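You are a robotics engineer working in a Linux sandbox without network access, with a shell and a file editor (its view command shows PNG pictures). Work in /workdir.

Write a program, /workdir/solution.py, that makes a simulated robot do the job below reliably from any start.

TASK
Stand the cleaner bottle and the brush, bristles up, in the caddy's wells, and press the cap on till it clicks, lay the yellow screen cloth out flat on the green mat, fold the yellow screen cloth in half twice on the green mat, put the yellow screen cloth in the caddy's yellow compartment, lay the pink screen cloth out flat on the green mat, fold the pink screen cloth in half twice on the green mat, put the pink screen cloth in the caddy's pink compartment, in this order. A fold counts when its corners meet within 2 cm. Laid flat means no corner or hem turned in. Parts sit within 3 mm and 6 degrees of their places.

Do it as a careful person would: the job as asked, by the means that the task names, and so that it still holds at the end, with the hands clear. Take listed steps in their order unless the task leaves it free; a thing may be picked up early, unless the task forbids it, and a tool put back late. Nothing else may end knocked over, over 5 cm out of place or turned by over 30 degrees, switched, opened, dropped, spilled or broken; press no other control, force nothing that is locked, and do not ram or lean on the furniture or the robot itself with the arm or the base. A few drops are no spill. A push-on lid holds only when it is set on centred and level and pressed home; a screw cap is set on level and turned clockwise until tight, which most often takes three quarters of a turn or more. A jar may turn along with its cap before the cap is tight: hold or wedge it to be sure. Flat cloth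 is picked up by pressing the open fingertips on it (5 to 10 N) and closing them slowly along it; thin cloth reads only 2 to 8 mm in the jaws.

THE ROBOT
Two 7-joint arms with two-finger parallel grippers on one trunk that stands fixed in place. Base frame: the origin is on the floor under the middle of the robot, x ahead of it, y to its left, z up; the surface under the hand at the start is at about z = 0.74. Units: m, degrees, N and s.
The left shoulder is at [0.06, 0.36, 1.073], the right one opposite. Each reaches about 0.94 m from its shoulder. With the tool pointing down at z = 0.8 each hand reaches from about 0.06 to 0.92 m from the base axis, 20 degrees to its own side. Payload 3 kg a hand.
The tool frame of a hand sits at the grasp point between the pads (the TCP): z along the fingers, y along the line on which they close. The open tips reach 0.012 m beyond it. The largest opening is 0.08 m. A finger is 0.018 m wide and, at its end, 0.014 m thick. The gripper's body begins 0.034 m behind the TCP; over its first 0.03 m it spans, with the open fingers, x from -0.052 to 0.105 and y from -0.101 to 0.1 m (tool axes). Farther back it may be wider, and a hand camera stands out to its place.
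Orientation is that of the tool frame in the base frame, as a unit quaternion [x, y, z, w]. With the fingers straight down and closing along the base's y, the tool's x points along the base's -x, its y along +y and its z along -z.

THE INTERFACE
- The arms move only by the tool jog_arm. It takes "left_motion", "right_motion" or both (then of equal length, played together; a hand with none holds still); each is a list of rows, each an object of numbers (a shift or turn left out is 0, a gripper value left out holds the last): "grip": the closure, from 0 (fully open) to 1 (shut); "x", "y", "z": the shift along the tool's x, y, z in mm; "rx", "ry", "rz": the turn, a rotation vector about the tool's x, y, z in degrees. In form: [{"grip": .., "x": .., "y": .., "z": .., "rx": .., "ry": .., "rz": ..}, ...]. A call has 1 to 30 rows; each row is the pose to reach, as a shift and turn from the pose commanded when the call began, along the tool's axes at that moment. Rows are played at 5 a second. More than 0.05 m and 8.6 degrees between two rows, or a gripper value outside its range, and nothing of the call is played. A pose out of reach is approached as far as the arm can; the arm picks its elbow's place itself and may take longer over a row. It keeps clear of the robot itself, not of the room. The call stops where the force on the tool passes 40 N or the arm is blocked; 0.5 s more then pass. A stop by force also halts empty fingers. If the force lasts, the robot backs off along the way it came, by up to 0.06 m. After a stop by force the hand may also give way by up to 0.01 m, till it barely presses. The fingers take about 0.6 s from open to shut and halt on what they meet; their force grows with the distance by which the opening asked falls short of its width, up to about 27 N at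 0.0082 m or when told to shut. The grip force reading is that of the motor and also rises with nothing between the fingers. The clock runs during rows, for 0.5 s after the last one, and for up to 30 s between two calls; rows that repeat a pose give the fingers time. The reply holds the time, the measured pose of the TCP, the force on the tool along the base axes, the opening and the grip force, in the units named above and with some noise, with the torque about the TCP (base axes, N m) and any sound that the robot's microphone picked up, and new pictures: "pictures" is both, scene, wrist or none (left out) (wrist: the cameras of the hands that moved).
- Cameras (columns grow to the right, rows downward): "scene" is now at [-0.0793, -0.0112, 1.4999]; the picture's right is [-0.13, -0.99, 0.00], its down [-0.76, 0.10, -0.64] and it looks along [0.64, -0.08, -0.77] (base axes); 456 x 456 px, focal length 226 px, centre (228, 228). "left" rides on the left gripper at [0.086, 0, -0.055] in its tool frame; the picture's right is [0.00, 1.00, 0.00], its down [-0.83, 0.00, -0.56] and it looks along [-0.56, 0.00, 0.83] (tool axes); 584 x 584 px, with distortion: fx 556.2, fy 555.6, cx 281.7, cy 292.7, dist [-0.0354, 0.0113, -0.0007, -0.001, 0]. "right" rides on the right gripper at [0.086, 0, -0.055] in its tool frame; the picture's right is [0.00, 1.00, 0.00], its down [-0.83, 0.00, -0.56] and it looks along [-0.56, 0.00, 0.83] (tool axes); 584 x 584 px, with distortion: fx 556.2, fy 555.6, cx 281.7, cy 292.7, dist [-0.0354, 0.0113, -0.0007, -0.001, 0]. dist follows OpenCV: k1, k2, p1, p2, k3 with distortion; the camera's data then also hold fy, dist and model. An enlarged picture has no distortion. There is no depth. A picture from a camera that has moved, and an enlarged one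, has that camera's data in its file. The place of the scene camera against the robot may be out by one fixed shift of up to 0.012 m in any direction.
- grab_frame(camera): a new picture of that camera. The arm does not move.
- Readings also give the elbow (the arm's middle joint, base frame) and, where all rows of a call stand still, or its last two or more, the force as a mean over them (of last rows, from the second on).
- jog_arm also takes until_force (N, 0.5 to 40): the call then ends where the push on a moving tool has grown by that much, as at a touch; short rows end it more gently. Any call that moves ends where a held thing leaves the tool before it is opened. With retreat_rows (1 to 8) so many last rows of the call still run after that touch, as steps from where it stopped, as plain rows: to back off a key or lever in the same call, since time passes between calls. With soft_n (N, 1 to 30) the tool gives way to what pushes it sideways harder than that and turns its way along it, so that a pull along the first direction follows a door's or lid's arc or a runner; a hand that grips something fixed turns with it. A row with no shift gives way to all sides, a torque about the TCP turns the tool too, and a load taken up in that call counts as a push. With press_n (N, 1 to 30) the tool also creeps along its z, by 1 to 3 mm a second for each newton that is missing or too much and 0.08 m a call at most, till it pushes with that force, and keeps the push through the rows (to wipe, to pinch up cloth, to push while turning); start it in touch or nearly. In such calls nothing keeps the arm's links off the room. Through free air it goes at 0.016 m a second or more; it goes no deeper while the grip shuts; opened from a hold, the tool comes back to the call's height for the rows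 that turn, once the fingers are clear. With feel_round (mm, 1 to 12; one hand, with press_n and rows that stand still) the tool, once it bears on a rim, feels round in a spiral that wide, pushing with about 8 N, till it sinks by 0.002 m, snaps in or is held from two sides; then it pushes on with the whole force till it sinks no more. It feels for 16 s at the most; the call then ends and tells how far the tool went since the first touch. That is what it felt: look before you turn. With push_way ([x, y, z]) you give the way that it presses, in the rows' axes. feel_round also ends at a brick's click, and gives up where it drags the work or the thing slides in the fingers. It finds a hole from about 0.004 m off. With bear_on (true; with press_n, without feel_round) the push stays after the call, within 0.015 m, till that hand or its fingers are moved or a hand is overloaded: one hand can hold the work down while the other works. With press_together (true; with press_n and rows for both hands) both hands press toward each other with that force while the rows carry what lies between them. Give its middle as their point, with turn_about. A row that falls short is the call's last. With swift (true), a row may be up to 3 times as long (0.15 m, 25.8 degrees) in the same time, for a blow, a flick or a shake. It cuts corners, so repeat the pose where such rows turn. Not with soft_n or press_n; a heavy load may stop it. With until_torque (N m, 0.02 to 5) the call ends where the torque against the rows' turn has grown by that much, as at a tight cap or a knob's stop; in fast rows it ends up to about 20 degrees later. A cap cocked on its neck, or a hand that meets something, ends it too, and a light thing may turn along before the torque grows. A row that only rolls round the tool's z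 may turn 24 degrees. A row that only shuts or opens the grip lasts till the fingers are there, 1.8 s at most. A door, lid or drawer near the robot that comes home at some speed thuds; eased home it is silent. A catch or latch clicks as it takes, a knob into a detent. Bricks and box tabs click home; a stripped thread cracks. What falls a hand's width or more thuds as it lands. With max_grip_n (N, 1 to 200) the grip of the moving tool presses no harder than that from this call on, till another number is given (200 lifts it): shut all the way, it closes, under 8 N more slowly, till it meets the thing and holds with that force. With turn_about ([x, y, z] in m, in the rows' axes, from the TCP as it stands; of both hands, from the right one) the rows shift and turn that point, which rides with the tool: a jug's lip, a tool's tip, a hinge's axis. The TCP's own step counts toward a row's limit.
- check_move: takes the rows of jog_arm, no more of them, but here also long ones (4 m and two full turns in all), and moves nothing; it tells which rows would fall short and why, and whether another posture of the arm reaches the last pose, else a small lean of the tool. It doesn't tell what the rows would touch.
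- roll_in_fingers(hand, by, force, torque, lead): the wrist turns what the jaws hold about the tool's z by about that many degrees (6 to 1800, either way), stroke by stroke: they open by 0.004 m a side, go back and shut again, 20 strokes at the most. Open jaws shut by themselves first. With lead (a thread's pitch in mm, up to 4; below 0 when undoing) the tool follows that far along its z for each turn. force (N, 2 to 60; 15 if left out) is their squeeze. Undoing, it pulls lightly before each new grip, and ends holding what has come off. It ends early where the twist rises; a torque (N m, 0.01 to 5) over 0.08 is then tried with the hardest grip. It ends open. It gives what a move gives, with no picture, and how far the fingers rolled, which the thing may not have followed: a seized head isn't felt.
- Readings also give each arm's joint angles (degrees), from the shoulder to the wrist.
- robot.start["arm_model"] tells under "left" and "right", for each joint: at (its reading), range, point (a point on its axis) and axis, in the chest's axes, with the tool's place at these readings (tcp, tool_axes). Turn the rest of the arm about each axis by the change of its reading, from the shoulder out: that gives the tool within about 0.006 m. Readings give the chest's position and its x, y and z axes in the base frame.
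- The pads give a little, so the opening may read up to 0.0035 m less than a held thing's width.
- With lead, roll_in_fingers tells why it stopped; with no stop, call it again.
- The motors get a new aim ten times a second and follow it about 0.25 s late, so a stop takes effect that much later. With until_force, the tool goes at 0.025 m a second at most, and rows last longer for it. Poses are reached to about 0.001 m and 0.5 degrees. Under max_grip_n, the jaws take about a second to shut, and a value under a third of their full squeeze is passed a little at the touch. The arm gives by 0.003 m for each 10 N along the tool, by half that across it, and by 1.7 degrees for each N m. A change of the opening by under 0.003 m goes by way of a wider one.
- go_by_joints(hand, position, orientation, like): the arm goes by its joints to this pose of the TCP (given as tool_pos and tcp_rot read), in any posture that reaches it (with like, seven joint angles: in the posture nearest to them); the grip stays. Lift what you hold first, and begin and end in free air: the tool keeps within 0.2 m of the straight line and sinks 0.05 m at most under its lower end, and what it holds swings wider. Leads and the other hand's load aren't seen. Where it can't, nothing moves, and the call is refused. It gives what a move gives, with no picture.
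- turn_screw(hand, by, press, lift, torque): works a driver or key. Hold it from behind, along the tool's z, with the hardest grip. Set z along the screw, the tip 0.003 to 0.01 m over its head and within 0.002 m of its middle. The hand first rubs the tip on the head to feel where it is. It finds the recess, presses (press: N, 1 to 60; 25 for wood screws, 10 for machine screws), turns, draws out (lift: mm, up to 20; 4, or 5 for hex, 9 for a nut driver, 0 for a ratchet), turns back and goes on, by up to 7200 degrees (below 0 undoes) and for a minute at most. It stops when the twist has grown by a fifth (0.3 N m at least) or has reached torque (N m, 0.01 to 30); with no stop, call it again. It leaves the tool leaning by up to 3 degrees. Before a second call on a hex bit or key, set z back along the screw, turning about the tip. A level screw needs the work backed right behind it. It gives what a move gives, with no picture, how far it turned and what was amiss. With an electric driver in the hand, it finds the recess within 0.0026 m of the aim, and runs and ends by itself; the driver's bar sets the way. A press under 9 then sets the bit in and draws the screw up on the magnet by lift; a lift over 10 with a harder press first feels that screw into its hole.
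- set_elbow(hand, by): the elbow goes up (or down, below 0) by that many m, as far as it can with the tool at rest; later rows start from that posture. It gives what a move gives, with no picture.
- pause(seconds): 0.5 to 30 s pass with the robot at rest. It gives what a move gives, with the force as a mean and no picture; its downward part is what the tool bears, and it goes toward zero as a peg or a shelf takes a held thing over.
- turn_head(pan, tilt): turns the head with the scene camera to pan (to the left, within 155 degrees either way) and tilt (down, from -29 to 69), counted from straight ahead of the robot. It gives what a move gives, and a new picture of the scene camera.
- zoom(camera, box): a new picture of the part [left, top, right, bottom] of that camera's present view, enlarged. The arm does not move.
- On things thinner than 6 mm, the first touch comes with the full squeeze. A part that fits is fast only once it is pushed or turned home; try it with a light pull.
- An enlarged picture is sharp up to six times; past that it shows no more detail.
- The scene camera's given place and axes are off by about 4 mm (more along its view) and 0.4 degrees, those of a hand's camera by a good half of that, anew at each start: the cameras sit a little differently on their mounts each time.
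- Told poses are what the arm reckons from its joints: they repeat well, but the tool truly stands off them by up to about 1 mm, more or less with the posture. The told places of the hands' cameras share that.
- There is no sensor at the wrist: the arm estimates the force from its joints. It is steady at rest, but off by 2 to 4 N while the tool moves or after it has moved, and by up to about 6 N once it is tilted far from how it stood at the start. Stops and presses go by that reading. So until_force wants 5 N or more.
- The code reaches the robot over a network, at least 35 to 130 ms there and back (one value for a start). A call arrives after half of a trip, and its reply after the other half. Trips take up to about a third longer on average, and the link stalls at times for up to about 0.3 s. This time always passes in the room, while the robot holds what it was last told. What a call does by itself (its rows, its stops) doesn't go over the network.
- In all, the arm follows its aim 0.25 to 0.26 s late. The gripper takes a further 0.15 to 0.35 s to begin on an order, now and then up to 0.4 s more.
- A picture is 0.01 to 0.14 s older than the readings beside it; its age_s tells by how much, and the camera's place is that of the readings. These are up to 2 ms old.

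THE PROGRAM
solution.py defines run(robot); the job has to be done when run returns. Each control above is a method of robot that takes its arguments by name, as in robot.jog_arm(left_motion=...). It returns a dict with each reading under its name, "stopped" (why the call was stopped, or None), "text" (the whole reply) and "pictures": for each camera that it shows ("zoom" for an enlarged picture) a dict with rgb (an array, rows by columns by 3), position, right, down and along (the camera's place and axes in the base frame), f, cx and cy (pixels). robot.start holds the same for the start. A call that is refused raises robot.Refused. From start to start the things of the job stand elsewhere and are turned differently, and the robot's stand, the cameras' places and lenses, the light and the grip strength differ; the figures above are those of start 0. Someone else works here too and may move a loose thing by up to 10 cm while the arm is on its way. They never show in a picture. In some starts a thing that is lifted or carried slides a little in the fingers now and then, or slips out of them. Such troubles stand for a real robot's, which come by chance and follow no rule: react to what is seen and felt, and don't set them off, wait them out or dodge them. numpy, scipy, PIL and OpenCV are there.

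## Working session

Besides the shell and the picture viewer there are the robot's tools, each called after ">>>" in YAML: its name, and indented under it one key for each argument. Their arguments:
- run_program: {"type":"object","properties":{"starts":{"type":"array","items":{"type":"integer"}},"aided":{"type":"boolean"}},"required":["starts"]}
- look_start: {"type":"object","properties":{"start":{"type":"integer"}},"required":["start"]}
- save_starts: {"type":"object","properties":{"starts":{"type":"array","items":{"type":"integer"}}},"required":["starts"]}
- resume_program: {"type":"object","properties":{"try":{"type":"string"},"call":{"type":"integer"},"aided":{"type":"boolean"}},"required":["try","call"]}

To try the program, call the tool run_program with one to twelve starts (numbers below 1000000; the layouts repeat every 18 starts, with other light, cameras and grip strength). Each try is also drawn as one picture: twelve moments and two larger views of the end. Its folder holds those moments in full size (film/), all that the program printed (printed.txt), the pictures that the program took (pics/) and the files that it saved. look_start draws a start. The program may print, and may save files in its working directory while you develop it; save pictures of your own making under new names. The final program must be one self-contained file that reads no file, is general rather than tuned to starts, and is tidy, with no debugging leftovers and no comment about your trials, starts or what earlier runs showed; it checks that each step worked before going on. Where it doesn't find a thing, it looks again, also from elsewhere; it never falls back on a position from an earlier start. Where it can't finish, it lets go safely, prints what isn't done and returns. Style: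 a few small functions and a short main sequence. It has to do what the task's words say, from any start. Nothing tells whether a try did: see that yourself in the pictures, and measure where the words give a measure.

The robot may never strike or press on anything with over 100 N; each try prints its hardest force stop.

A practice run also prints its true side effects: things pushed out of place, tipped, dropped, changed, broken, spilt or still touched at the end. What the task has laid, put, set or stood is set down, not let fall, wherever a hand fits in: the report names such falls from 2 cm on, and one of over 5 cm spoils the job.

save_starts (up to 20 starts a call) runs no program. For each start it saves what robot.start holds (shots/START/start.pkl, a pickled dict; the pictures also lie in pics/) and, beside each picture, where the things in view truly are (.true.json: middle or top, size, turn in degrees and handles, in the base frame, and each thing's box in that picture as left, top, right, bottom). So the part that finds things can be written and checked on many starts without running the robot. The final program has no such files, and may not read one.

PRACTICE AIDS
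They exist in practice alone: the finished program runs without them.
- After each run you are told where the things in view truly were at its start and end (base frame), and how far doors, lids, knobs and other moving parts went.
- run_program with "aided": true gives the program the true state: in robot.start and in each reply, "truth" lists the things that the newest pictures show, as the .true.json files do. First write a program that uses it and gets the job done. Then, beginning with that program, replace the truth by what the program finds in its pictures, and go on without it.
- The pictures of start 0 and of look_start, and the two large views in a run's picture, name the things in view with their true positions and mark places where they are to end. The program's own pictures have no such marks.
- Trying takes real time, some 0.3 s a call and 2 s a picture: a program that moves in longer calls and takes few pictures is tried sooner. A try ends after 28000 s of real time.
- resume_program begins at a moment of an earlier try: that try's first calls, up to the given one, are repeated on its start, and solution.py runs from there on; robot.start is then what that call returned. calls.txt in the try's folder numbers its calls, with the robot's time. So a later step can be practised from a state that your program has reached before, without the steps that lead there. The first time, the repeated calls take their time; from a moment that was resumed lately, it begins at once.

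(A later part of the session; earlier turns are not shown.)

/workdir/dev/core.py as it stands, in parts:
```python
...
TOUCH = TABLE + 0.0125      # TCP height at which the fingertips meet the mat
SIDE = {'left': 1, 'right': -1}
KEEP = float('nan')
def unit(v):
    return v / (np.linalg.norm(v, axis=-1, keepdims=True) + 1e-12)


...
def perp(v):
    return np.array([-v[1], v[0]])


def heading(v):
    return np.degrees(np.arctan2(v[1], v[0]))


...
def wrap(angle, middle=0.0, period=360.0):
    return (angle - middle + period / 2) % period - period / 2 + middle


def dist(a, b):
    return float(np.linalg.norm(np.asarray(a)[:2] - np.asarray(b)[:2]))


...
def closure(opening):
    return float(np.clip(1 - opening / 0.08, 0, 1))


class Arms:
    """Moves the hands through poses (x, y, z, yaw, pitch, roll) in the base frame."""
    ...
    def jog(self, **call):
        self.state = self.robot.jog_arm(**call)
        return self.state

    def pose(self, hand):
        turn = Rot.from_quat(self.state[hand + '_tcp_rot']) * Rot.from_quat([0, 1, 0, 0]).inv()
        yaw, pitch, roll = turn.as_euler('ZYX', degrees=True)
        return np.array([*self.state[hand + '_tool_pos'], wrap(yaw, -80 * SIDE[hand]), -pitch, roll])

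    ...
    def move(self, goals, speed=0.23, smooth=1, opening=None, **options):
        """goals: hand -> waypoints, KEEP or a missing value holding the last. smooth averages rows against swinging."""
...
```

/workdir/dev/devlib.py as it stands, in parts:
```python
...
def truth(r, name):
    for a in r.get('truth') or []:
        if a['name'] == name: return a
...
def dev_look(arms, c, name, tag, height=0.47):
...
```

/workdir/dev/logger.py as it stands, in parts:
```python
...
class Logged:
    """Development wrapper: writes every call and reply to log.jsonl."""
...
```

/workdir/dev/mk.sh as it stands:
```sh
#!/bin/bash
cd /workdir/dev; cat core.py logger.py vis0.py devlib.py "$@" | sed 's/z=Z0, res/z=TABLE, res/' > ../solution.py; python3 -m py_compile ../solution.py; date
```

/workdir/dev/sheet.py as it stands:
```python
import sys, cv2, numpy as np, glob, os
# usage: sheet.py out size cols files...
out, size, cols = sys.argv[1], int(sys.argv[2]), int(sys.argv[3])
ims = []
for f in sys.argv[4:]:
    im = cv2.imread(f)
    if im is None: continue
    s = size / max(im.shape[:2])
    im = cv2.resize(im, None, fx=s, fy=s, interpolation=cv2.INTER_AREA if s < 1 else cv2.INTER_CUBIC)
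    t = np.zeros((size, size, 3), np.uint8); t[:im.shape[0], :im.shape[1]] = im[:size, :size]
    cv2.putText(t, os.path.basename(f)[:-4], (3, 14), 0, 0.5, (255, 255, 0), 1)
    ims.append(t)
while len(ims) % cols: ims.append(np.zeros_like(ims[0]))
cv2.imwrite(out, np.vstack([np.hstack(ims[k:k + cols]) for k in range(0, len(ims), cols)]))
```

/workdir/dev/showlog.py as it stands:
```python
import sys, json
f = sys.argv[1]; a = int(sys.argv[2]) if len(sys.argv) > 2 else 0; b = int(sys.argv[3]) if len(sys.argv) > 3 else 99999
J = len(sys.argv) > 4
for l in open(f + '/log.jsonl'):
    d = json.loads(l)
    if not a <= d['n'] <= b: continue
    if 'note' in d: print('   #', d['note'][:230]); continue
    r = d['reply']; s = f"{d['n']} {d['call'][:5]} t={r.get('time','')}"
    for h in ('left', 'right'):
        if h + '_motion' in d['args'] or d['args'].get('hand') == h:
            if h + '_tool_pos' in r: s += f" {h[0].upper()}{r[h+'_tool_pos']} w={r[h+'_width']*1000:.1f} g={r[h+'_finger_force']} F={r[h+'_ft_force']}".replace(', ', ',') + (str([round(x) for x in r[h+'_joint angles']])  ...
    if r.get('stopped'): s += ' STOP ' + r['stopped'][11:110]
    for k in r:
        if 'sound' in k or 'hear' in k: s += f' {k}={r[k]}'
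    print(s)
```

View /workdir/view/a.png

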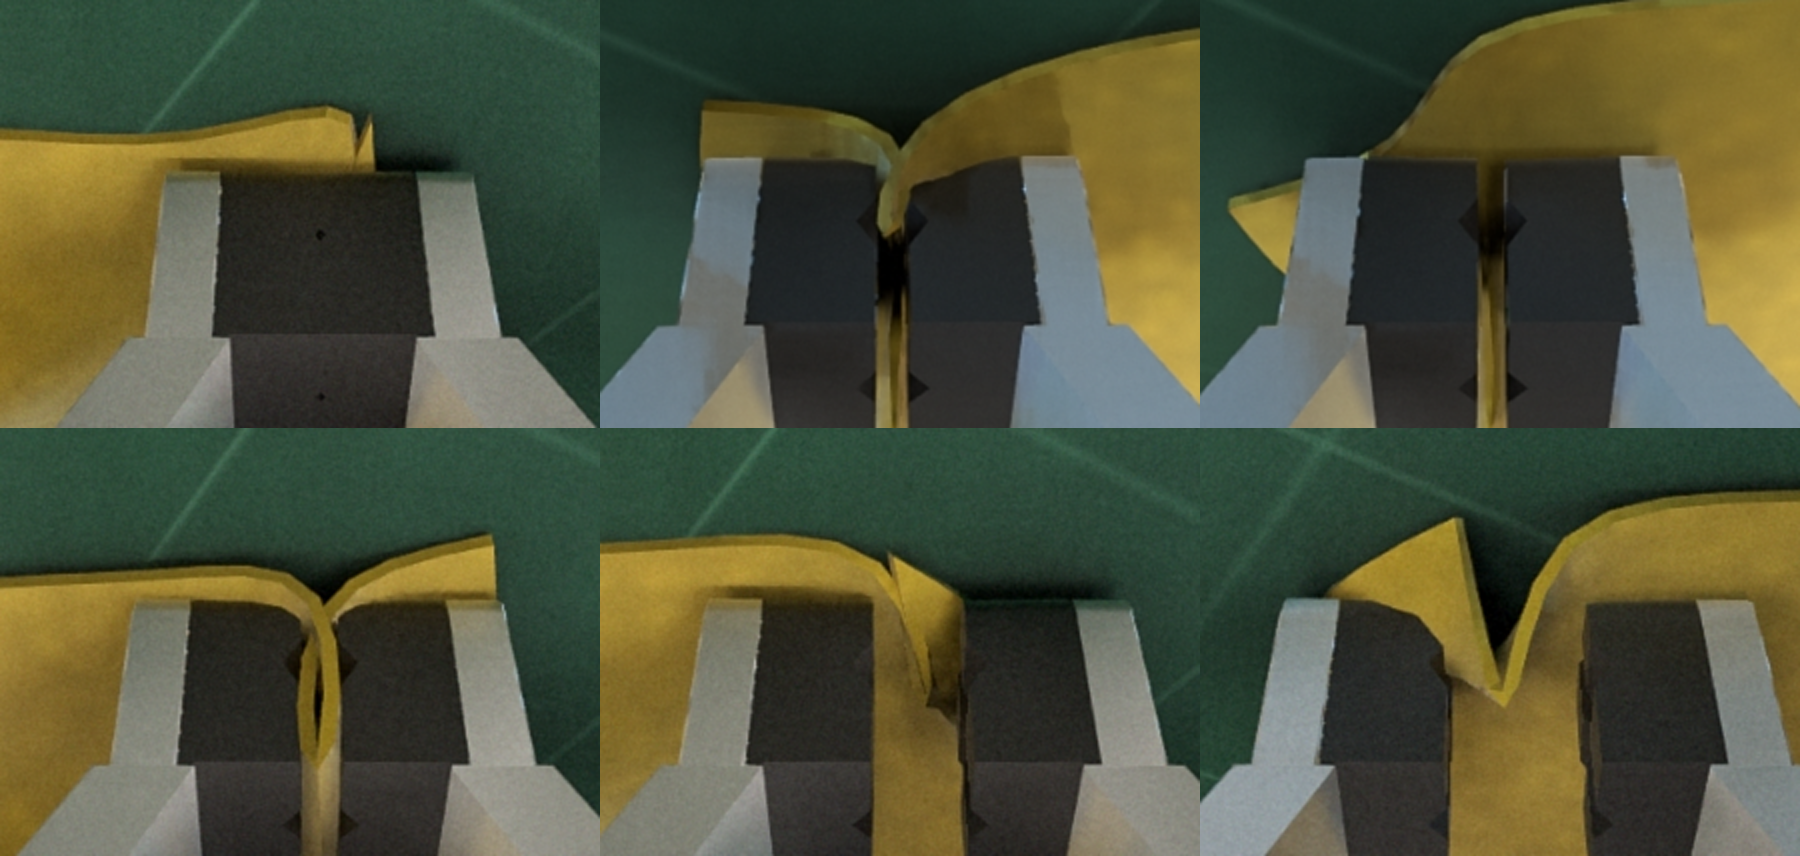

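```bash
cd /workdir
cat >> dev/devlib.py <<'EOF'

def press_rows(arms, hand, opens, shift):
    """opens: opening per row; shift: xy shift reached as the opening goes from its first to its last value (one row later)."""
    q0 = arms.pose(hand)
    part = (np.array(opens) - opens[0]) / (opens[-1] - opens[0])
    part = np.r_[0, part[:-1]]
    path = [np.r_[q0[:2] + t * np.asarray(shift), q0[2:]] for t in part]
    rows = arms.rows(hand, path, None)
    for i, (row, o) in enumerate(zip(rows, opens)):
        row['grip'] = closure(o)
    return rows

def pinch(arms, spots, opening, shifts=None, press=7, close=6, settle=4, z=TOUCH + 0.004, **kw):
    arms.move({h: [[*q[:2], TOUCH + 0.06, *q[2:]], [*q[:2], z]] for h, q in spots.items()}, opening=opening)
    opens = [opening] * settle + list(np.linspace(opening, 0, close + 1)[1:]) + [0, 0]
    return arms.jog(**{h + '_motion': press_rows(arms, h, opens, shifts[h] if shifts else (0, 0)) for h in spots}, press_n=press, **kw)

def spread_open(arms, shifts, opening, press=4, steps=4, **kw):
    opens = [0] * 3 + list(np.linspace(0, opening, steps + 1)[1:]) + [opening] * 2
    return arms.jog(**{h + '_motion': press_rows(arms, h, opens, shifts[h]) for h in shifts}, press_n=press, **kw)
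EOF
cat > dev/e8.py <<'EOF'
def run(robot):
    robot = Logged(robot)
    arms = Arms(robot)
    mx, my = 0.657, -0.125
    K0 = {'left': np.array([0.47, 0.117]), 'right': np.array([0.622, -0.124])}
    u = unit(K0['right'] - K0['left']); v = perp(u)
    op, over = 0.056, 0.010
    spots = {h: [*(K0[h] + (op / 2 + over) * v + 0.012 * u * SIDE[h]), wrap(heading(u * SIDE[h]), -80 * SIDE[h]), 0] for h in SIDE}
    r = pinch(arms, spots, op, {h: v * op / 2 for h in SIDE}, pictures='wrist')
    print(r['left_width'], r['right_width'])
    if min(r['left_width'], r['right_width']) < 0.001: return
    x0 = 0.79; Y = my + 0.19; x1 = mx - 0.235 + op + over
    mid = (arms.pose('left') + arms.pose('right')) / 2
    half = 0.118
    arms.move({h: [(KEEP, KEEP, 0.80), (mid[0] + 0.06, mid[1] + SIDE[h] * half, 1.0, -90 * SIDE[h]), (x0, Y + SIDE[h] * half, 1.02)] for h in SIDE}, speed=0.2, smooth=5, opening=0)
    r = arms.move({h: [(x0, Y + SIDE[h] * 0.16, 1.02)] for h in SIDE}, speed=0.025, until_force=5, pictures='both')
    half = (arms.pose('left') - arms.pose('right'))[1] / 2
    print('sep', round(2 * half, 3), r['left_width'], r['right_width'])
    half -= 0.007
    arms.move({h: [(x0 - 0.01, Y + SIDE[h] * half, 1.0), (x0 - 0.12, KEEP, 0.92), (x1 + 0.05, KEEP, 0.785), (x1, KEEP, 0.758)] for h in SIDE}, speed=0.16, smooth=5, pictures='wrist')
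    spread_open(arms, {h: (-op / 2, 0) for h in SIDE}, op, pictures='wrist')
    arms.move({h: [(KEEP, KEEP, 0.82)] for h in SIDE}, pictures='wrist')
    K, o = dev_look(arms, (mx - 0.09, Y), 'yellow', 'o0')
    print(K.tolist(), o)
EOF
dev/mk.sh e8.py
```

```text
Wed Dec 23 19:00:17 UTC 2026
```

>>> resume_program:
  try: "runs/007_start6"
  call: 14
  aided: true

```text
start 6: the program ran to its end; ended at 77 s after 8 calls; force stops 0; side effects: none; picture: runs/011_start6/film.png
truly, at the start (base frame, m): cleaning caddy middle [0.636, -0.284, 0.758], turned -89.0 degrees; screen cleaner bottle middle [0.586, -0.285, 0.803], turned -89.0 degrees; dusting brush middle [0.685, -0.223, 0.791], turned -89.0 degrees; bottle cap middle [0.49, -0.222, 0.76], turned 91.0 degrees; yellow screen cloth middle [0.538, 0.308, 0.758], its own corners [[0.478, 0.239, 0.741], [0.527, 0.314, 0.741], [0.584, 0.408, 0.741], [0.621, 0.335, 0.753]], 21% lying open; green mat top [0.657, -0.125, 0.74], turned -90.0 degrees; caddy's yellow compartment top [0.538, -0.259, 0.744], turned -89.0 degrees; pink screen cloth middle [0.819, 0.345, 0.759], its own corners [[0.737, 0.296, 0.775], [0.736, 0.402, 0.741], [0.779, 0.456, 0.768], [0.885, 0.268, 0.752]], 30% lying open; caddy's pink compartment top [0.732, -0.255, 0.744], turned -89.0 degrees; orange t-shirt middle [0.621, -0.596, 0.793], its own corners (two of the hem, then the upper outer ends) [[0.741, -0.576, 0.795], [0.737, -0.641, 0.79], [0.65, -0.667, 0.791], [0.655, -0.525, 0.793]], the middle of its top edge [0.746, -0.597, 0.789], 28% lying open; folded orange t-shirt middle [0.63, -0.603, 0.771], turned -89.0 degrees; folded orange t-shirt middle [0.639, -0.598, 0.75], turned -91.0 degrees
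truly, at the end (base frame, m): cleaning caddy middle [0.636, -0.284, 0.758], turned -89.0 degrees; screen cleaner bottle middle [0.586, -0.285, 0.803], turned -89.0 degrees; dusting brush middle [0.685, -0.223, 0.791], turned -89.0 degrees; bottle cap middle [0.49, -0.222, 0.76], turned 91.0 degrees; yellow screen cloth middle [0.589, 0.073, 0.742], its own corners [[0.505, -0.079, 0.741], [0.505, 0.208, 0.741], [0.725, 0.22, 0.748], [0.716, -0.056, 0.754]], 88% lying open; green mat top [0.657, -0.125, 0.74], turned -90.0 degrees; caddy's yellow compartment top [0.538, -0.259, 0.744], turned -89.0 degrees; pink screen cloth middle [0.819, 0.345, 0.759], its own corners [[0.737, 0.296, 0.775], [0.736, 0.402, 0.741], [0.779, 0.456, 0.768], [0.885, 0.268, 0.752]], 30% lying open; caddy's pink compartment top [0.732, -0.255, 0.744], turned -89.0 degrees
0.0028 0.0028
sep 0.277 0.0028 0.0026
[[0.505, -0.079, 0.741], [0.505, 0.208, 0.741], [0.725, 0.22, 0.748], [0.716, -0.056, 0.754]] 0.88
```

```bash
cd /workdir; R=runs/011_start6; python3 dev/showlog.py $R | cut -c1-170; python3 dev/sheet.py view/a.png 300 6 $(ls $R/pics/*left.png | tail -6) $(ls $R/pics/*right.png | tail -6) $R/o0.png $(ls $R/pics/*scene.png | tail -1)
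```

```text
1 jog_a t=54.8 L[0.5084,0.1279,0.7571] w=56.0 g=0.0 F=[-0.3,0.0,0.5] R[0.6468,-0.0945,0.757] w=55.8 g=0.0 F=[1.4,0.3,-1.4]
2 jog_a t=58.1 L[0.5311,0.1416,0.7537] w=2.8 g=16.1 F=[-0.8,-1.4,7.4] R[0.6705,-0.0798,0.7538] w=2.8 g=12.8 F=[-1.0,-1.7,7.2]
3 jog_a t=62.3 L[0.7913,0.1849,1.017] w=2.8 g=15.4 F=[1.3,-1.1,0.9] R[0.7901,-0.0531,1.0146] w=2.6 g=12.6 F=[0.3,1.3,-0.9]
4 jog_a t=64.2 L[0.7908,0.2032,1.018] w=2.8 g=15.8 F=[-0.1,-2.0,1.0] R[0.791,-0.0735,1.0184] w=2.6 g=13.4 F=[0.9,2.5,-1.1] STOP row 6 (right hand): the force on the tool 
5 jog_a t=69.6 L[0.4888,0.1968,0.7585] w=2.8 g=15.9 F=[0.2,0.4,2.1] R[0.4885,-0.0658,0.7577] w=2.5 g=24.9 F=[0.6,-0.8,-0.3]
6 jog_a t=72.6 L[0.4607,0.1969,0.7548] w=55.9 g=0.5 F=[1.2,1.1,2.4] R[0.4608,-0.066,0.7543] w=56.0 g=0.5 F=[0.8,-0.7,4.5]
7 jog_a t=74.3 L[0.4602,0.1969,0.819] w=55.8 g=0.0 F=[0.1,0.2,0.6] R[0.4615,-0.066,0.8186] w=55.8 g=0.1 F=[0.4,0.9,-0.5]
8 jog_a t=77.3 L[0.5669,0.217,1.1439] w=79.8 g=0.0 F=[-0.4,0.6,0.7] R[0.5676,-0.0853,1.1436] w=79.8 g=0.0 F=[-0.3,1.4,-1.1]
   # o0 [[0.505, -0.079, 0.741], [0.505, 0.208, 0.741], [0.725, 0.22, 0.748], [0.716, -0.056, 0.754]] 0.88
```

View /workdir/view/a.png

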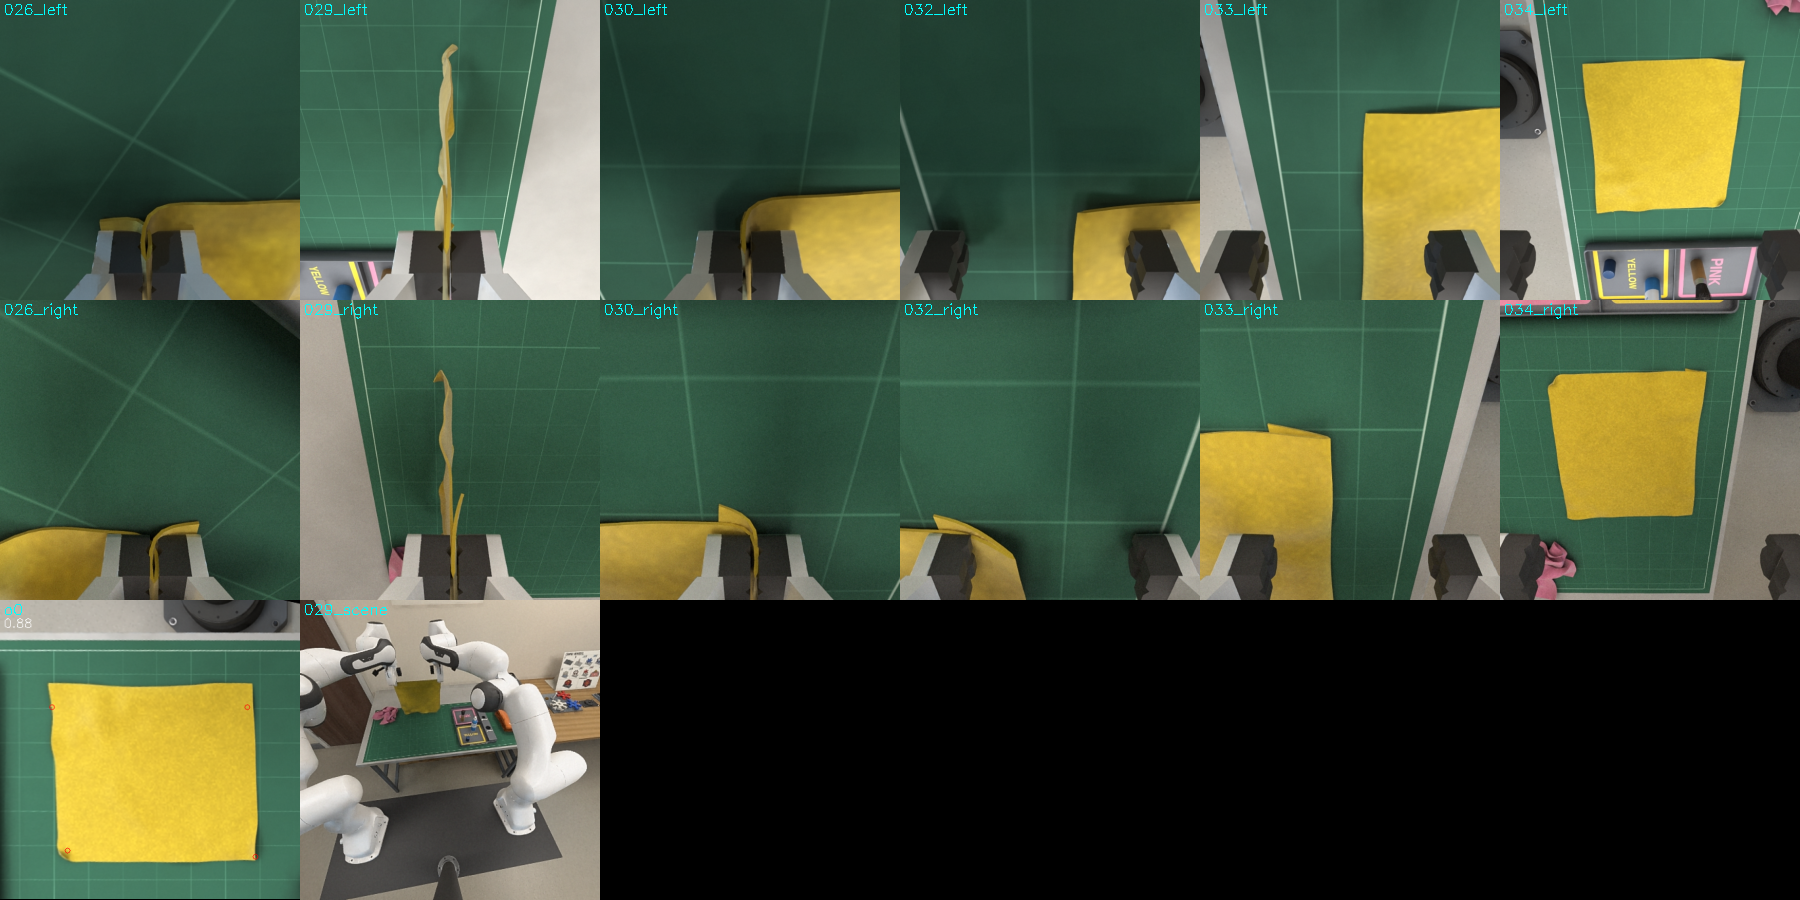

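```bash
cd /workdir; python3 - <<'EOF'
import cv2, numpy as np
a=cv2.imread('runs/011_start6/pics/034_left.png'); b=cv2.imread('runs/011_start6/pics/034_right.png'); c=cv2.imread('runs/011_start6/pics/029_left.png'); d=cv2.imread('runs/011_start6/pics/029_right.png')
f=lambda im,x,y: cv2.resize(im[y-50:y+50,x-50:x+50],None,fx=4,fy=4,interpolation=cv2.INTER_CUBIC)
cv2.imwrite('view/a.png', np.hstack([f(a,425,385),f(b,110,170),f(c,290,115),f(d,270,170)]))
EOF
```

```text
(no output)
```

View /workdir/view/a.png

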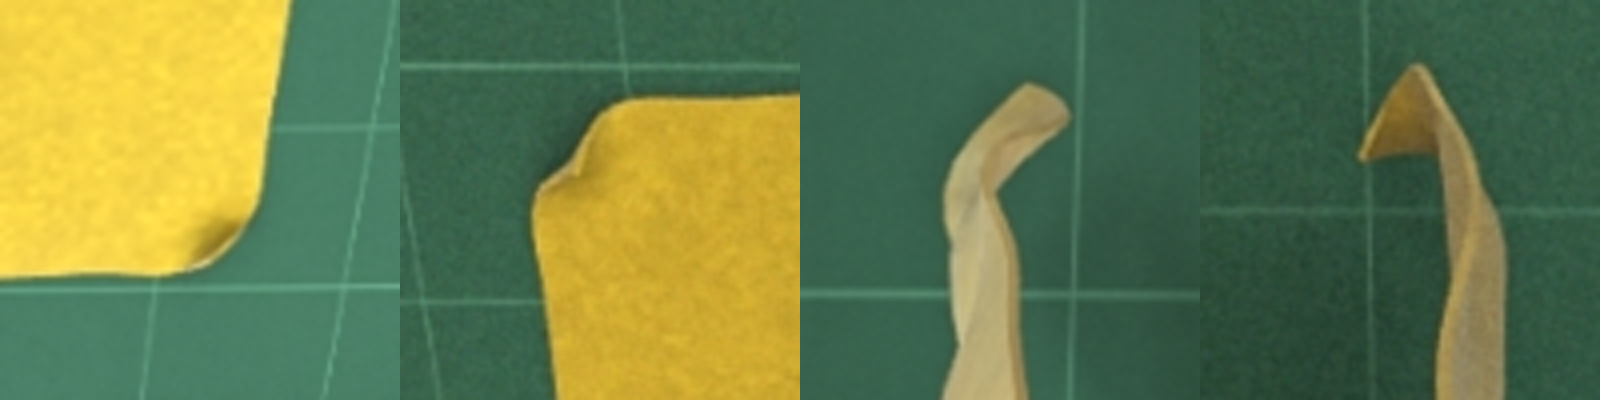

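```bash
cd /workdir; cut -c1-100 runs/011_start6/calls.txt | tail -10
cat > dev/e8.py <<'EOF'
def run(robot):
    robot = Logged(robot)
    arms = Arms(robot)
    mx, my = 0.657, -0.125
    op, over = 0.056, 0.010
    x0 = 0.79; Y = my + 0.19; x1 = mx - 0.235 + op + over
    half = (arms.pose('left') - arms.pose('right'))[1] / 2
    half -= 0.004
    arms.move({h: [(x0 - 0.01, Y + SIDE[h] * half, 1.0), (x0 - 0.12, KEEP, 0.92), (x1 + 0.05, KEEP, 0.80), (x1, KEEP, TOUCH + 0.028)] for h in SIDE}, speed=0.16, smooth=5, pictures='wrist')
    arms.move({h: [(x1 + 0.008, KEEP, TOUCH + 0.014), (x1 + 0.03, KEEP, TOUCH + 0.004)] for h in SIDE}, speed=0.06, pictures='wrist')
    spread_open(arms, {h: (-op / 2 - 0.03, 0) for h in SIDE}, op, pictures='wrist')
    arms.move({h: [(KEEP, KEEP, 0.82)] for h in SIDE}, pictures='wrist')
    K, o = dev_look(arms, (mx - 0.09, Y), 'yellow', 'o0')
    print(K.tolist(), o)
    K = K[:, :2]; c = K.mean(0)
    L = K[K[:, 1] > c[1]].mean(0); R = K[K[:, 1] < c[1]].mean(0)
    u = unit(R - L)
    spots = {'left': [*(L + 0.016 * u), wrap(heading(u), -80), 0], 'right': [*(R - 0.016 * u), wrap(heading(-u), 80), 0]}
    r = pinch(arms, spots, 0.06, pictures='wrist')
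    print(r['left_width'], r['right_width'])
    if min(r['left_width'], r['right_width']) < 0.001: return
    half = dist(arms.pose('left'), arms.pose('right')) / 2
    arms.move({h: [(KEEP, KEEP, 0.80), (c[0], c[1] + SIDE[h] * half, 0.90, -90 * SIDE[h])] for h in SIDE}, speed=0.12, smooth=3, opening=0, pictures='both')
    x1 = mx - 0.2
    arms.move({h: [(c[0] + 0.08, KEEP, 0.90), (c[0] + 0.02, KEEP, 0.86), (x1 + 0.03, KEEP, 0.775), (x1, KEEP, TOUCH + 0.005)] for h in SIDE}, speed=0.1, smooth=4, pictures='wrist')
    arms.move({h: [arms.pose(h)] for h in SIDE}, opening=0.07, pictures='wrist')
    arms.move({h: [(KEEP, KEEP, 0.82)] for h in SIDE})
    K, o = dev_look(arms, (mx - 0.13, Y), 'yellow', 'o1')
    print(K.tolist(), o)
EOF
dev/mk.sh e8.py
```

```text
13 49.7 s jog_arm
14 51.6 s jog_arm
15 54.8 s jog_arm
16 58.1 s jog_arm
17 62.3 s jog_arm
18 64.2 s jog_arm
19 69.6 s jog_arm
20 72.6 s jog_arm
21 74.3 s jog_arm
22 77.3 s jog_arm
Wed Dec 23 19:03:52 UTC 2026
```

>>> resume_program:
  try: "runs/011_start6"
  call: 18
  aided: true

```text
start 6: the program ran to its end; ended at 104 s after 12 calls; force stops 0; side effects: none; picture: runs/012_start6/film.png
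truly, at the start (base frame, m): cleaning caddy middle [0.636, -0.284, 0.758], turned -89.0 degrees; screen cleaner bottle middle [0.586, -0.285, 0.803], turned -89.0 degrees; dusting brush middle [0.685, -0.223, 0.791], turned -89.0 degrees; bottle cap middle [0.49, -0.222, 0.76], turned 91.0 degrees; yellow screen cloth middle [0.538, 0.308, 0.758], its own corners [[0.478, 0.239, 0.741], [0.527, 0.314, 0.741], [0.584, 0.408, 0.741], [0.621, 0.335, 0.753]], 21% lying open; green mat top [0.657, -0.125, 0.74], turned -90.0 degrees; caddy's yellow compartment top [0.538, -0.259, 0.744], turned -89.0 degrees; pink screen cloth middle [0.819, 0.345, 0.759], its own corners [[0.737, 0.296, 0.775], [0.736, 0.402, 0.741], [0.779, 0.456, 0.768], [0.885, 0.268, 0.752]], 30% lying open; caddy's pink compartment top [0.732, -0.255, 0.744], turned -89.0 degrees; orange t-shirt middle [0.621, -0.596, 0.793], its own corners (two of the hem, then the upper outer ends) [[0.741, -0.576, 0.795], [0.737, -0.641, 0.79], [0.65, -0.667, 0.791], [0.655, -0.525, 0.793]], the middle of its top edge [0.746, -0.597, 0.789], 28% lying open; folded orange t-shirt middle [0.63, -0.603, 0.771], turned -89.0 degrees; folded orange t-shirt middle [0.639, -0.598, 0.75], turned -91.0 degrees
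truly, at the end (base frame, m): cleaning caddy middle [0.636, -0.284, 0.758], turned -89.0 degrees; screen cleaner bottle middle [0.586, -0.285, 0.803], turned -89.0 degrees; dusting brush middle [0.685, -0.223, 0.791], turned -89.0 degrees; bottle cap middle [0.49, -0.222, 0.76], turned 91.0 degrees; yellow screen cloth middle [0.516, 0.067, 0.743], its own corners [[0.57, -0.091, 0.741], [0.584, 0.203, 0.741], [0.584, 0.216, 0.747], [0.579, -0.061, 0.754]], 50% lying open; green mat top [0.657, -0.125, 0.74], turned -90.0 degrees; caddy's yellow compartment top [0.538, -0.259, 0.744], turned -89.0 degrees; pink screen cloth middle [0.819, 0.345, 0.759], its own corners [[0.737, 0.296, 0.775], [0.736, 0.402, 0.741], [0.779, 0.456, 0.768], [0.885, 0.268, 0.752]], 30% lying open; caddy's pink compartment top [0.732, -0.255, 0.744], turned -89.0 degrees
[[0.42, -0.079, 0.741], [0.425, 0.213, 0.741], [0.716, 0.212, 0.748], [0.7, -0.06, 0.754]] 0.99
0.0026 0.0038
[[0.57, -0.091, 0.741], [0.584, 0.203, 0.741], [0.584, 0.216, 0.747], [0.579, -0.061, 0.754]] 0.5
```

```bash
cd /workdir; R=runs/012_start6; python3 dev/showlog.py $R | cut -c1-170; python3 dev/sheet.py view/a.png 250 7 $(ls $R/pics/*left.png | tail -10 | sed '5d;10d;4d') $(ls $R/pics/*right.png | tail -10| sed '5d;10d;4d') $R/o0.png $R/o1.png $R/o1r.png $(ls $R/pics/*scene.png | tail -1)
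```

```text
1 jog_a t=68.9 L[0.4884,0.1996,0.7805] w=2.8 g=15.7 F=[0.4,0.1,1.2] R[0.4882,-0.0689,0.7796] w=2.6 g=13.9 F=[0.8,-0.1,-1.1]
2 jog_a t=70.5 L[0.5175,0.2,0.7562] w=2.8 g=15.8 F=[-0.9,1.3,2.0] R[0.5182,-0.0696,0.7571] w=2.6 g=12.6 F=[-0.7,2.4,-0.2]
3 jog_a t=73.2 L[0.4595,0.2002,0.754] w=55.8 g=0.0 F=[1.0,1.9,3.6] R[0.461,-0.0694,0.754] w=56.0 g=0.0 F=[1.8,0.5,2.5]
4 jog_a t=74.2 L[0.4598,0.2009,0.818] w=55.8 g=0.1 F=[0.5,1.0,1.0] R[0.4594,-0.0689,0.8174] w=56.2 g=0.0 F=[-0.2,0.6,-1.3]
5 jog_a t=76.4 L[0.5665,0.218,1.1451] w=79.8 g=0.1 F=[-0.1,1.0,0.7] R[0.5683,-0.0879,1.1439] w=80.0 g=0.1 F=[1.2,1.6,-1.1]
   # o0 [[0.42, -0.079, 0.741], [0.425, 0.213, 0.741], [0.716, 0.212, 0.748], [0.7, -0.06, 0.754]] 0.99
6 jog_a t=78.8 L[0.571,0.1971,0.7565] w=59.8 g=0.1 F=[-1.0,-0.8,1.3] R[0.5608,-0.0525,0.7573] w=60.0 g=0.0 F=[2.1,1.4,-1.1]
7 jog_a t=92.8 L[0.5711,0.1968,0.7536] w=2.6 g=25.2 F=[-1.5,0.7,7.1] R[0.5618,-0.0519,0.754] w=3.8 g=5.0 F=[1.3,0.8,7.1]
8 jog_a t=95.2 L[0.5659,0.1969,0.8988] w=2.6 g=24.8 F=[-0.8,-0.1,1.0] R[0.564,-0.0535,0.8963] w=3.1 g=2.9 F=[1.6,-0.2,-0.5]
9 jog_a t=99.5 L[0.4575,0.1965,0.7567] w=2.6 g=25.0 F=[0.2,0.1,2.0] R[0.4575,-0.0537,0.757] w=3.1 g=3.0 F=[1.8,-0.2,-0.4]
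10 jog_a t=101.1 L[0.4576,0.1965,0.7569] w=69.7 g=0.0 F=[-0.3,-0.1,1.5] R[0.4576,-0.0538,0.7571] w=69.5 g=0.1 F=[1.2,-0.3,-0.7]
11 jog_a t=102.1 L[0.4571,0.1968,0.82] w=69.7 g=0.0 F=[0.4,0.6,1.0] R[0.4571,-0.0539,0.8201] w=69.5 g=0.1 F=[0.4,2.7,-1.2]
12 jog_a t=104.4 L[0.5269,0.2171,1.1436] w=79.7 g=0.1 F=[0.4,0.3,1.6] R[0.5273,-0.0855,1.1439] w=79.4 g=0.0 F=[0.2,1.3,-1.0]
   # o1 [[0.57, -0.091, 0.741], [0.584, 0.203, 0.741], [0.584, 0.216, 0.747], [0.579, -0.061, 0.754]] 0.5
```

View /workdir/view/a.png

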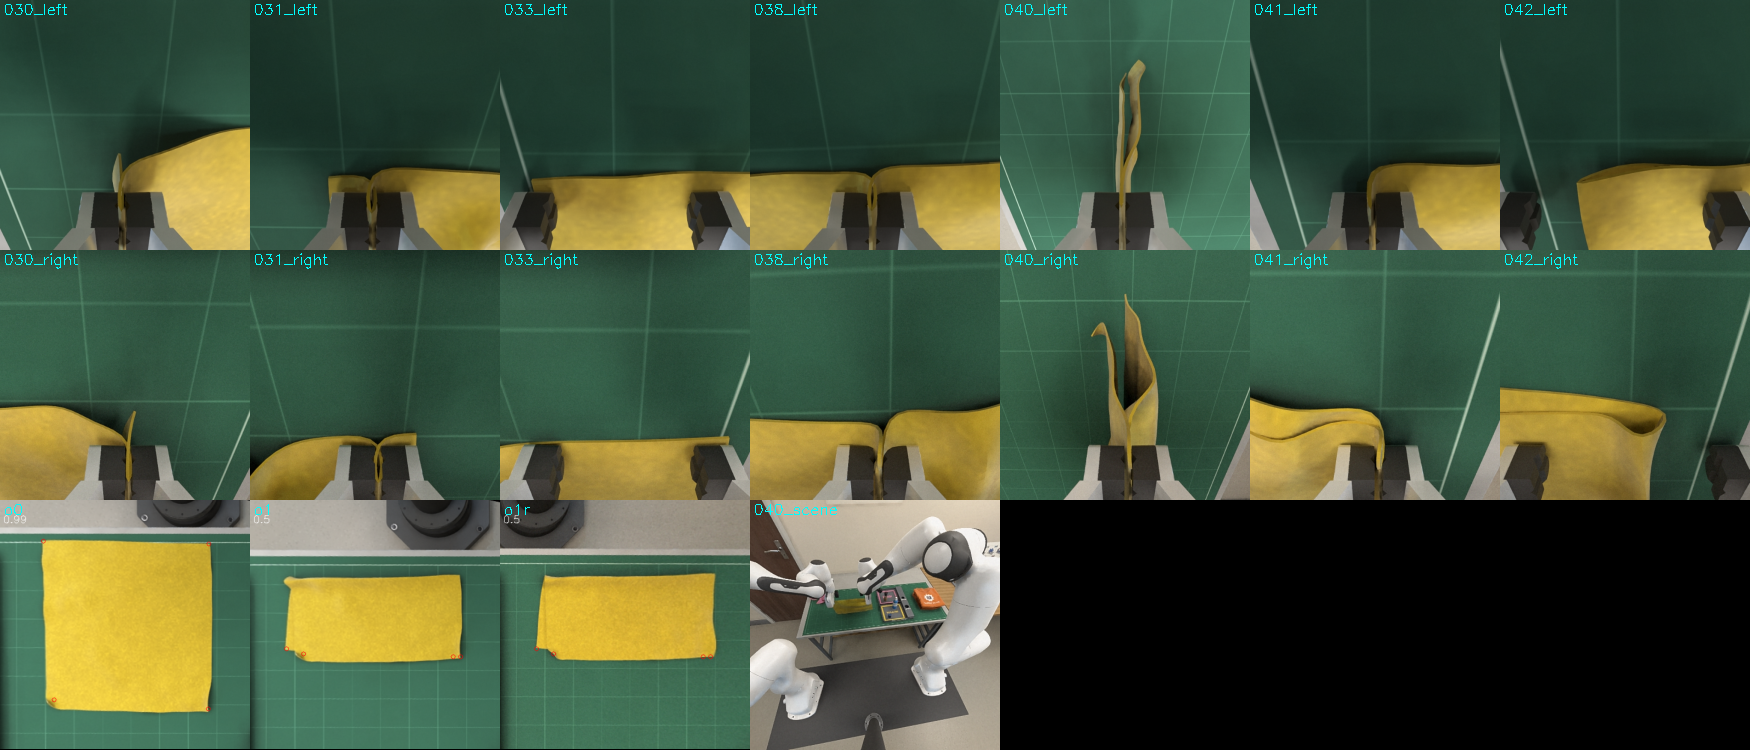

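```bash
cd /workdir
python3 - <<'EOF'
import re
s=open('/workdir/dev/devlib.py').read()
s=s.replace("""    path = [np.r_[q0[:2] + t * np.asarray(shift), q0[2:]] for t in part]
""","""    path = [np.r_[q0[:2] + t * np.asarray(shift), q0[2:]] for t in part]
    if not np.any(shift):
        for i, q in enumerate(path): q[3] += 0.6 * ((len(path) - 1 - i) % 2)
""")
open('/workdir/dev/devlib.py','w').write(s)
EOF
cat > dev/e8.py <<'EOF'
def run(robot):
    robot = Logged(robot)
    arms = Arms(robot)
    mx, my = 0.657, -0.125
    Y = my + 0.19
    C = {'left': np.array([0.72, 0.215]), 'right': np.array([0.715, -0.074])}
    d = {h: unit(np.array([1, SIDE[h]])) for h in SIDE}
    arms.move({h: [(*(C[h] - 0.045 * d[h]), 0.80, -90 * SIDE[h], 0), (KEEP, KEEP, TOUCH + 0.006)] for h in SIDE}, opening=0, pictures='wrist')
    arms.move({h: [(*(C[h] - 0.012 * d[h]), TOUCH + 0.004)] for h in SIDE}, speed=0.05, pictures='wrist')
    rows = [{}] * 10
    arms.jog(left_motion=rows, right_motion=rows, press_n=15, pictures='wrist')
    arms.move({h: [(KEEP, KEEP, 0.80)] for h in SIDE}, pictures='wrist')
    K, o = dev_look(arms, (mx - 0.09, Y), 'yellow', 'o0')
    print(K.tolist(), o)
    L, R = np.array([0.5715, 0.213]), np.array([0.567, -0.078]); c = (L + R) / 2
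    u = unit(R - L)
    spots = {'left': [*(L + 0.016 * u), wrap(heading(u), -80), 0], 'right': [*(R - 0.016 * u), wrap(heading(-u), 80), 0]}
    r = pinch(arms, spots, 0.06)
    print(r['left_width'], r['right_width'])
    if min(r['left_width'], r['right_width']) < 0.001: return
    half = dist(arms.pose('left'), arms.pose('right')) / 2
    arms.move({h: [(KEEP, KEEP, 0.80), (c[0], c[1] + SIDE[h] * half, 0.90, -90 * SIDE[h])] for h in SIDE}, speed=0.12, smooth=3, opening=0, max_grip_n=20)
    x1 = mx - 0.15
    arms.move({h: [(c[0] + 0.11, KEEP, 0.90), (c[0] + 0.06, KEEP, 0.86), (x1 + 0.03, KEEP, 0.775), (x1, KEEP, TOUCH + 0.005)] for h in SIDE}, speed=0.1, smooth=4)
    arms.move({h: [arms.pose(h)] for h in SIDE}, opening=0.07)
    arms.move({h: [(KEEP, KEEP, 0.82)] for h in SIDE})
    K, o = dev_look(arms, (mx - 0.09, Y), 'yellow', 'o1')
    print(K.tolist(), o)
    cen = np.array(truth(arms.state, 'yellow screen cloth')['centre'][:2])
    arms.move({'right': [(0.45, -0.3, 1.1)]})
    r = pinch(arms, {'left': [*cen, 0, 0]}, 0.07, pictures='wrist')
    print(r['left_width'])
    arms.move({'left': [(KEEP, KEEP, 0.90)]}, speed=0.12, smooth=3, opening=0, pictures='both')
    y1 = cen[1] + 0.13
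    arms.move({'left': [(KEEP, y1 - 0.22, 0.90), (KEEP, y1 - 0.17, 0.86), (KEEP, y1 - 0.03, 0.775), (KEEP, y1, TOUCH + 0.006)]}, speed=0.1, smooth=4, pictures='wrist')
    arms.move({'left': [arms.pose('left')]}, opening=0.07, pictures='wrist')
    arms.move({'left': [(KEEP, KEEP, 0.85)]})
    K, o = dev_look(arms, (mx - 0.09, Y), 'yellow', 'o2')
    print(K.tolist(), o)
EOF
dev/mk.sh e8.py
```

```text
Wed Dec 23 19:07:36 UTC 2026
```

>>> resume_program:
  try: "runs/012_start6"
  call: 22
  aided: true

```text
start 6: the program ran to its end; ended at 125 s after 20 calls; force stops 0; side effects: none; picture: runs/013_start6/film.png
truly, at the start (base frame, m): cleaning caddy middle [0.636, -0.284, 0.758], turned -89.0 degrees; screen cleaner bottle middle [0.586, -0.285, 0.803], turned -89.0 degrees; dusting brush middle [0.685, -0.223, 0.791], turned -89.0 degrees; bottle cap middle [0.49, -0.222, 0.76], turned 91.0 degrees; yellow screen cloth middle [0.538, 0.308, 0.758], its own corners [[0.478, 0.239, 0.741], [0.527, 0.314, 0.741], [0.584, 0.408, 0.741], [0.621, 0.335, 0.753]], 21% lying open; green mat top [0.657, -0.125, 0.74], turned -90.0 degrees; caddy's yellow compartment top [0.538, -0.259, 0.744], turned -89.0 degrees; pink screen cloth middle [0.819, 0.345, 0.759], its own corners [[0.737, 0.296, 0.775], [0.736, 0.402, 0.741], [0.779, 0.456, 0.768], [0.885, 0.268, 0.752]], 30% lying open; caddy's pink compartment top [0.732, -0.255, 0.744], turned -89.0 degrees; orange t-shirt middle [0.621, -0.596, 0.793], its own corners (two of the hem, then the upper outer ends) [[0.741, -0.576, 0.795], [0.737, -0.641, 0.79], [0.65, -0.667, 0.791], [0.655, -0.525, 0.793]], the middle of its top edge [0.746, -0.597, 0.789], 28% lying open; folded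 orange t-shirt middle [0.63, -0.603, 0.771], turned -89.0 degrees; folded orange t-shirt middle [0.639, -0.598, 0.75], turned -91.0 degrees
truly, at the end (base frame, m): cleaning caddy middle [0.636, -0.284, 0.758], turned -89.0 degrees; screen cleaner bottle middle [0.586, -0.285, 0.803], turned -89.0 degrees; dusting brush middle [0.685, -0.223, 0.791], turned -89.0 degrees; bottle cap middle [0.49, -0.222, 0.76], turned 91.0 degrees; yellow screen cloth middle [0.564, 0.146, 0.747], its own corners [[0.596, 0.042, 0.741], [0.627, 0.089, 0.741], [0.658, 0.137, 0.741], [0.593, 0.049, 0.754]], 30% lying open; green mat top [0.657, -0.125, 0.74], turned -90.0 degrees; caddy's yellow compartment top [0.538, -0.259, 0.744], turned -89.0 degrees; pink screen cloth middle [0.819, 0.345, 0.759], its own corners [[0.737, 0.296, 0.775], [0.736, 0.402, 0.741], [0.779, 0.456, 0.768], [0.885, 0.268, 0.752]], 30% lying open; caddy's pink compartment top [0.732, -0.255, 0.744], turned -89.0 degrees
[[0.42, -0.079, 0.741], [0.425, 0.213, 0.741], [0.716, 0.213, 0.745], [0.706, -0.068, 0.752]] 0.99
0.0034 0.0031
[[0.633, -0.083, 0.741], [0.634, 0.213, 0.741], [0.635, 0.216, 0.747], [0.632, -0.068, 0.753]] 0.51
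0.0038
[[0.596, 0.042, 0.741], [0.627, 0.089, 0.741], [0.658, 0.137, 0.741], [0.593, 0.049, 0.754]] 0.3
```

```bash
cd /workdir; R=runs/013_start6; python3 dev/showlog.py $R | cut -c1-170; python3 dev/sheet.py view/a.png 300 6 $(ls $R/pics/*right.png | tail -7 | head -4) $R/o0.png $R/o1.png $(ls $R/pics/*left.png | tail -5| head -4)  $R/o2.png $R/o2r.png
```

```text
1 jog_a t=76.2 L[0.6882,0.1818,0.7597] w=0.0 g=19.5 F=[0.4,-0.2,1.4] R[0.6841,-0.0433,0.7585] w=0.0 g=19.5 F=[1.0,0.5,-0.1]
2 jog_a t=77.5 L[0.7113,0.2066,0.7561] w=0.0 g=19.9 F=[-0.5,0.6,0.0] R[0.7057,-0.0656,0.7562] w=0.0 g=19.8 F=[0.1,2.0,-0.4]
3 jog_a t=80.1 L[0.7121,0.206,0.7533] w=0.0 g=19.5 F=[-0.9,2.6,14.2] R[0.7078,-0.0646,0.7536] w=0.0 g=19.3 F=[-1.3,-0.9,14.5]
4 jog_a t=81.9 L[0.7112,0.2067,0.7933] w=0.0 g=19.5 F=[0.2,1.2,0.5] R[0.7062,-0.0649,0.7902] w=0.0 g=19.9 F=[0.8,0.6,-1.9]
5 jog_a t=85.0 L[0.5687,0.2164,1.1429] w=79.6 g=0.0 F=[0.5,-1.2,1.8] R[0.5672,-0.0861,1.144] w=80.0 g=0.0 F=[0.8,0.7,-0.9]
   # o0 [[0.42, -0.079, 0.741], [0.425, 0.213, 0.741], [0.716, 0.213, 0.745], [0.706, -0.068, 0.752]] 0.99
6 jog_a t=87.6 L[0.5703,0.1977,0.7569] w=59.6 g=0.0 F=[0.1,1.4,2.0] R[0.5663,-0.0627,0.7561] w=60.0 g=0.1 F=[1.4,0.8,-0.1]
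7 jog_a t=90.5 L[0.5712,0.1979,0.7537] w=3.4 g=3.9 F=[-0.6,0.8,6.3] R[0.5674,-0.0616,0.754] w=3.1 g=4.4 F=[0.7,1.3,5.7]
8 jog_a t=92.9 L[0.5692,0.1976,0.8974] w=2.6 g=24.8 F=[0.3,-0.1,-0.5] R[0.5684,-0.0627,0.8961] w=2.6 g=25.5 F=[1.9,0.1,0.6]
9 jog_a t=97.5 L[0.5085,0.1972,0.7575] w=2.6 g=25.0 F=[0.0,0.7,3.1] R[0.5077,-0.0629,0.7579] w=2.6 g=25.6 F=[2.1,-0.1,1.2]
10 jog_a t=99.2 L[0.5075,0.1972,0.7573] w=70.3 g=0.0 F=[0.0,0.5,1.7] R[0.5074,-0.063,0.7578] w=70.6 g=0.1 F=[1.1,-0.1,-0.2]
11 jog_a t=100.3 L[0.5078,0.1973,0.8198] w=70.3 g=0.1 F=[-0.9,-0.3,1.6] R[0.5071,-0.063,0.8204] w=70.6 g=0.0 F=[0.3,0.5,-0.7]
12 jog_a t=102.5 L[0.5668,0.217,1.1443] w=80.0 g=0.1 F=[0.4,0.5,2.0] R[0.5682,-0.0859,1.1427] w=80.0 g=0.1 F=[0.4,0.5,-1.2]
   # o1 [[0.633, -0.083, 0.741], [0.634, 0.213, 0.741], [0.635, 0.216, 0.747], [0.632, -0.068, 0.753]] 0.51
13 jog_a t=104.5 R[0.4497,-0.2999,1.0998] w=80.0 g=0.1 F=[0.4,1.8,-0.5]
14 jog_a t=108.0 L[0.5685,0.0714,0.7555] w=70.0 g=0.1 F=[1.2,1.7,0.6]
15 jog_a t=110.9 L[0.569,0.0709,0.7547] w=3.8 g=20.6 F=[-0.1,1.9,5.3]
16 jog_a t=113.3 L[0.5684,0.0714,0.8975] w=3.5 g=20.6 F=[-0.9,0.1,-0.1]
17 jog_a t=118.1 L[0.5691,0.1996,0.7584] w=3.6 g=20.3 F=[0.0,1.1,2.0]
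18 jog_a t=119.7 L[0.569,0.1997,0.758] w=70.4 g=0.0 F=[-0.1,1.6,1.2]
19 jog_a t=120.8 L[0.5685,0.2003,0.8497] w=70.4 g=0.0 F=[-0.4,1.3,0.1]
20 jog_a t=124.6 L[0.5672,0.2163,1.1439] w=80.0 g=0.0 F=[1.3,0.1,1.5] R[0.5669,-0.0875,1.1439] w=80.0 g=0.0 F=[-1.7,-0.8,-1.7]
   # o2 [[0.596, 0.042, 0.741], [0.627, 0.089, 0.741], [0.658, 0.137, 0.741], [0.593, 0.049, 0.754]] 0.3
```

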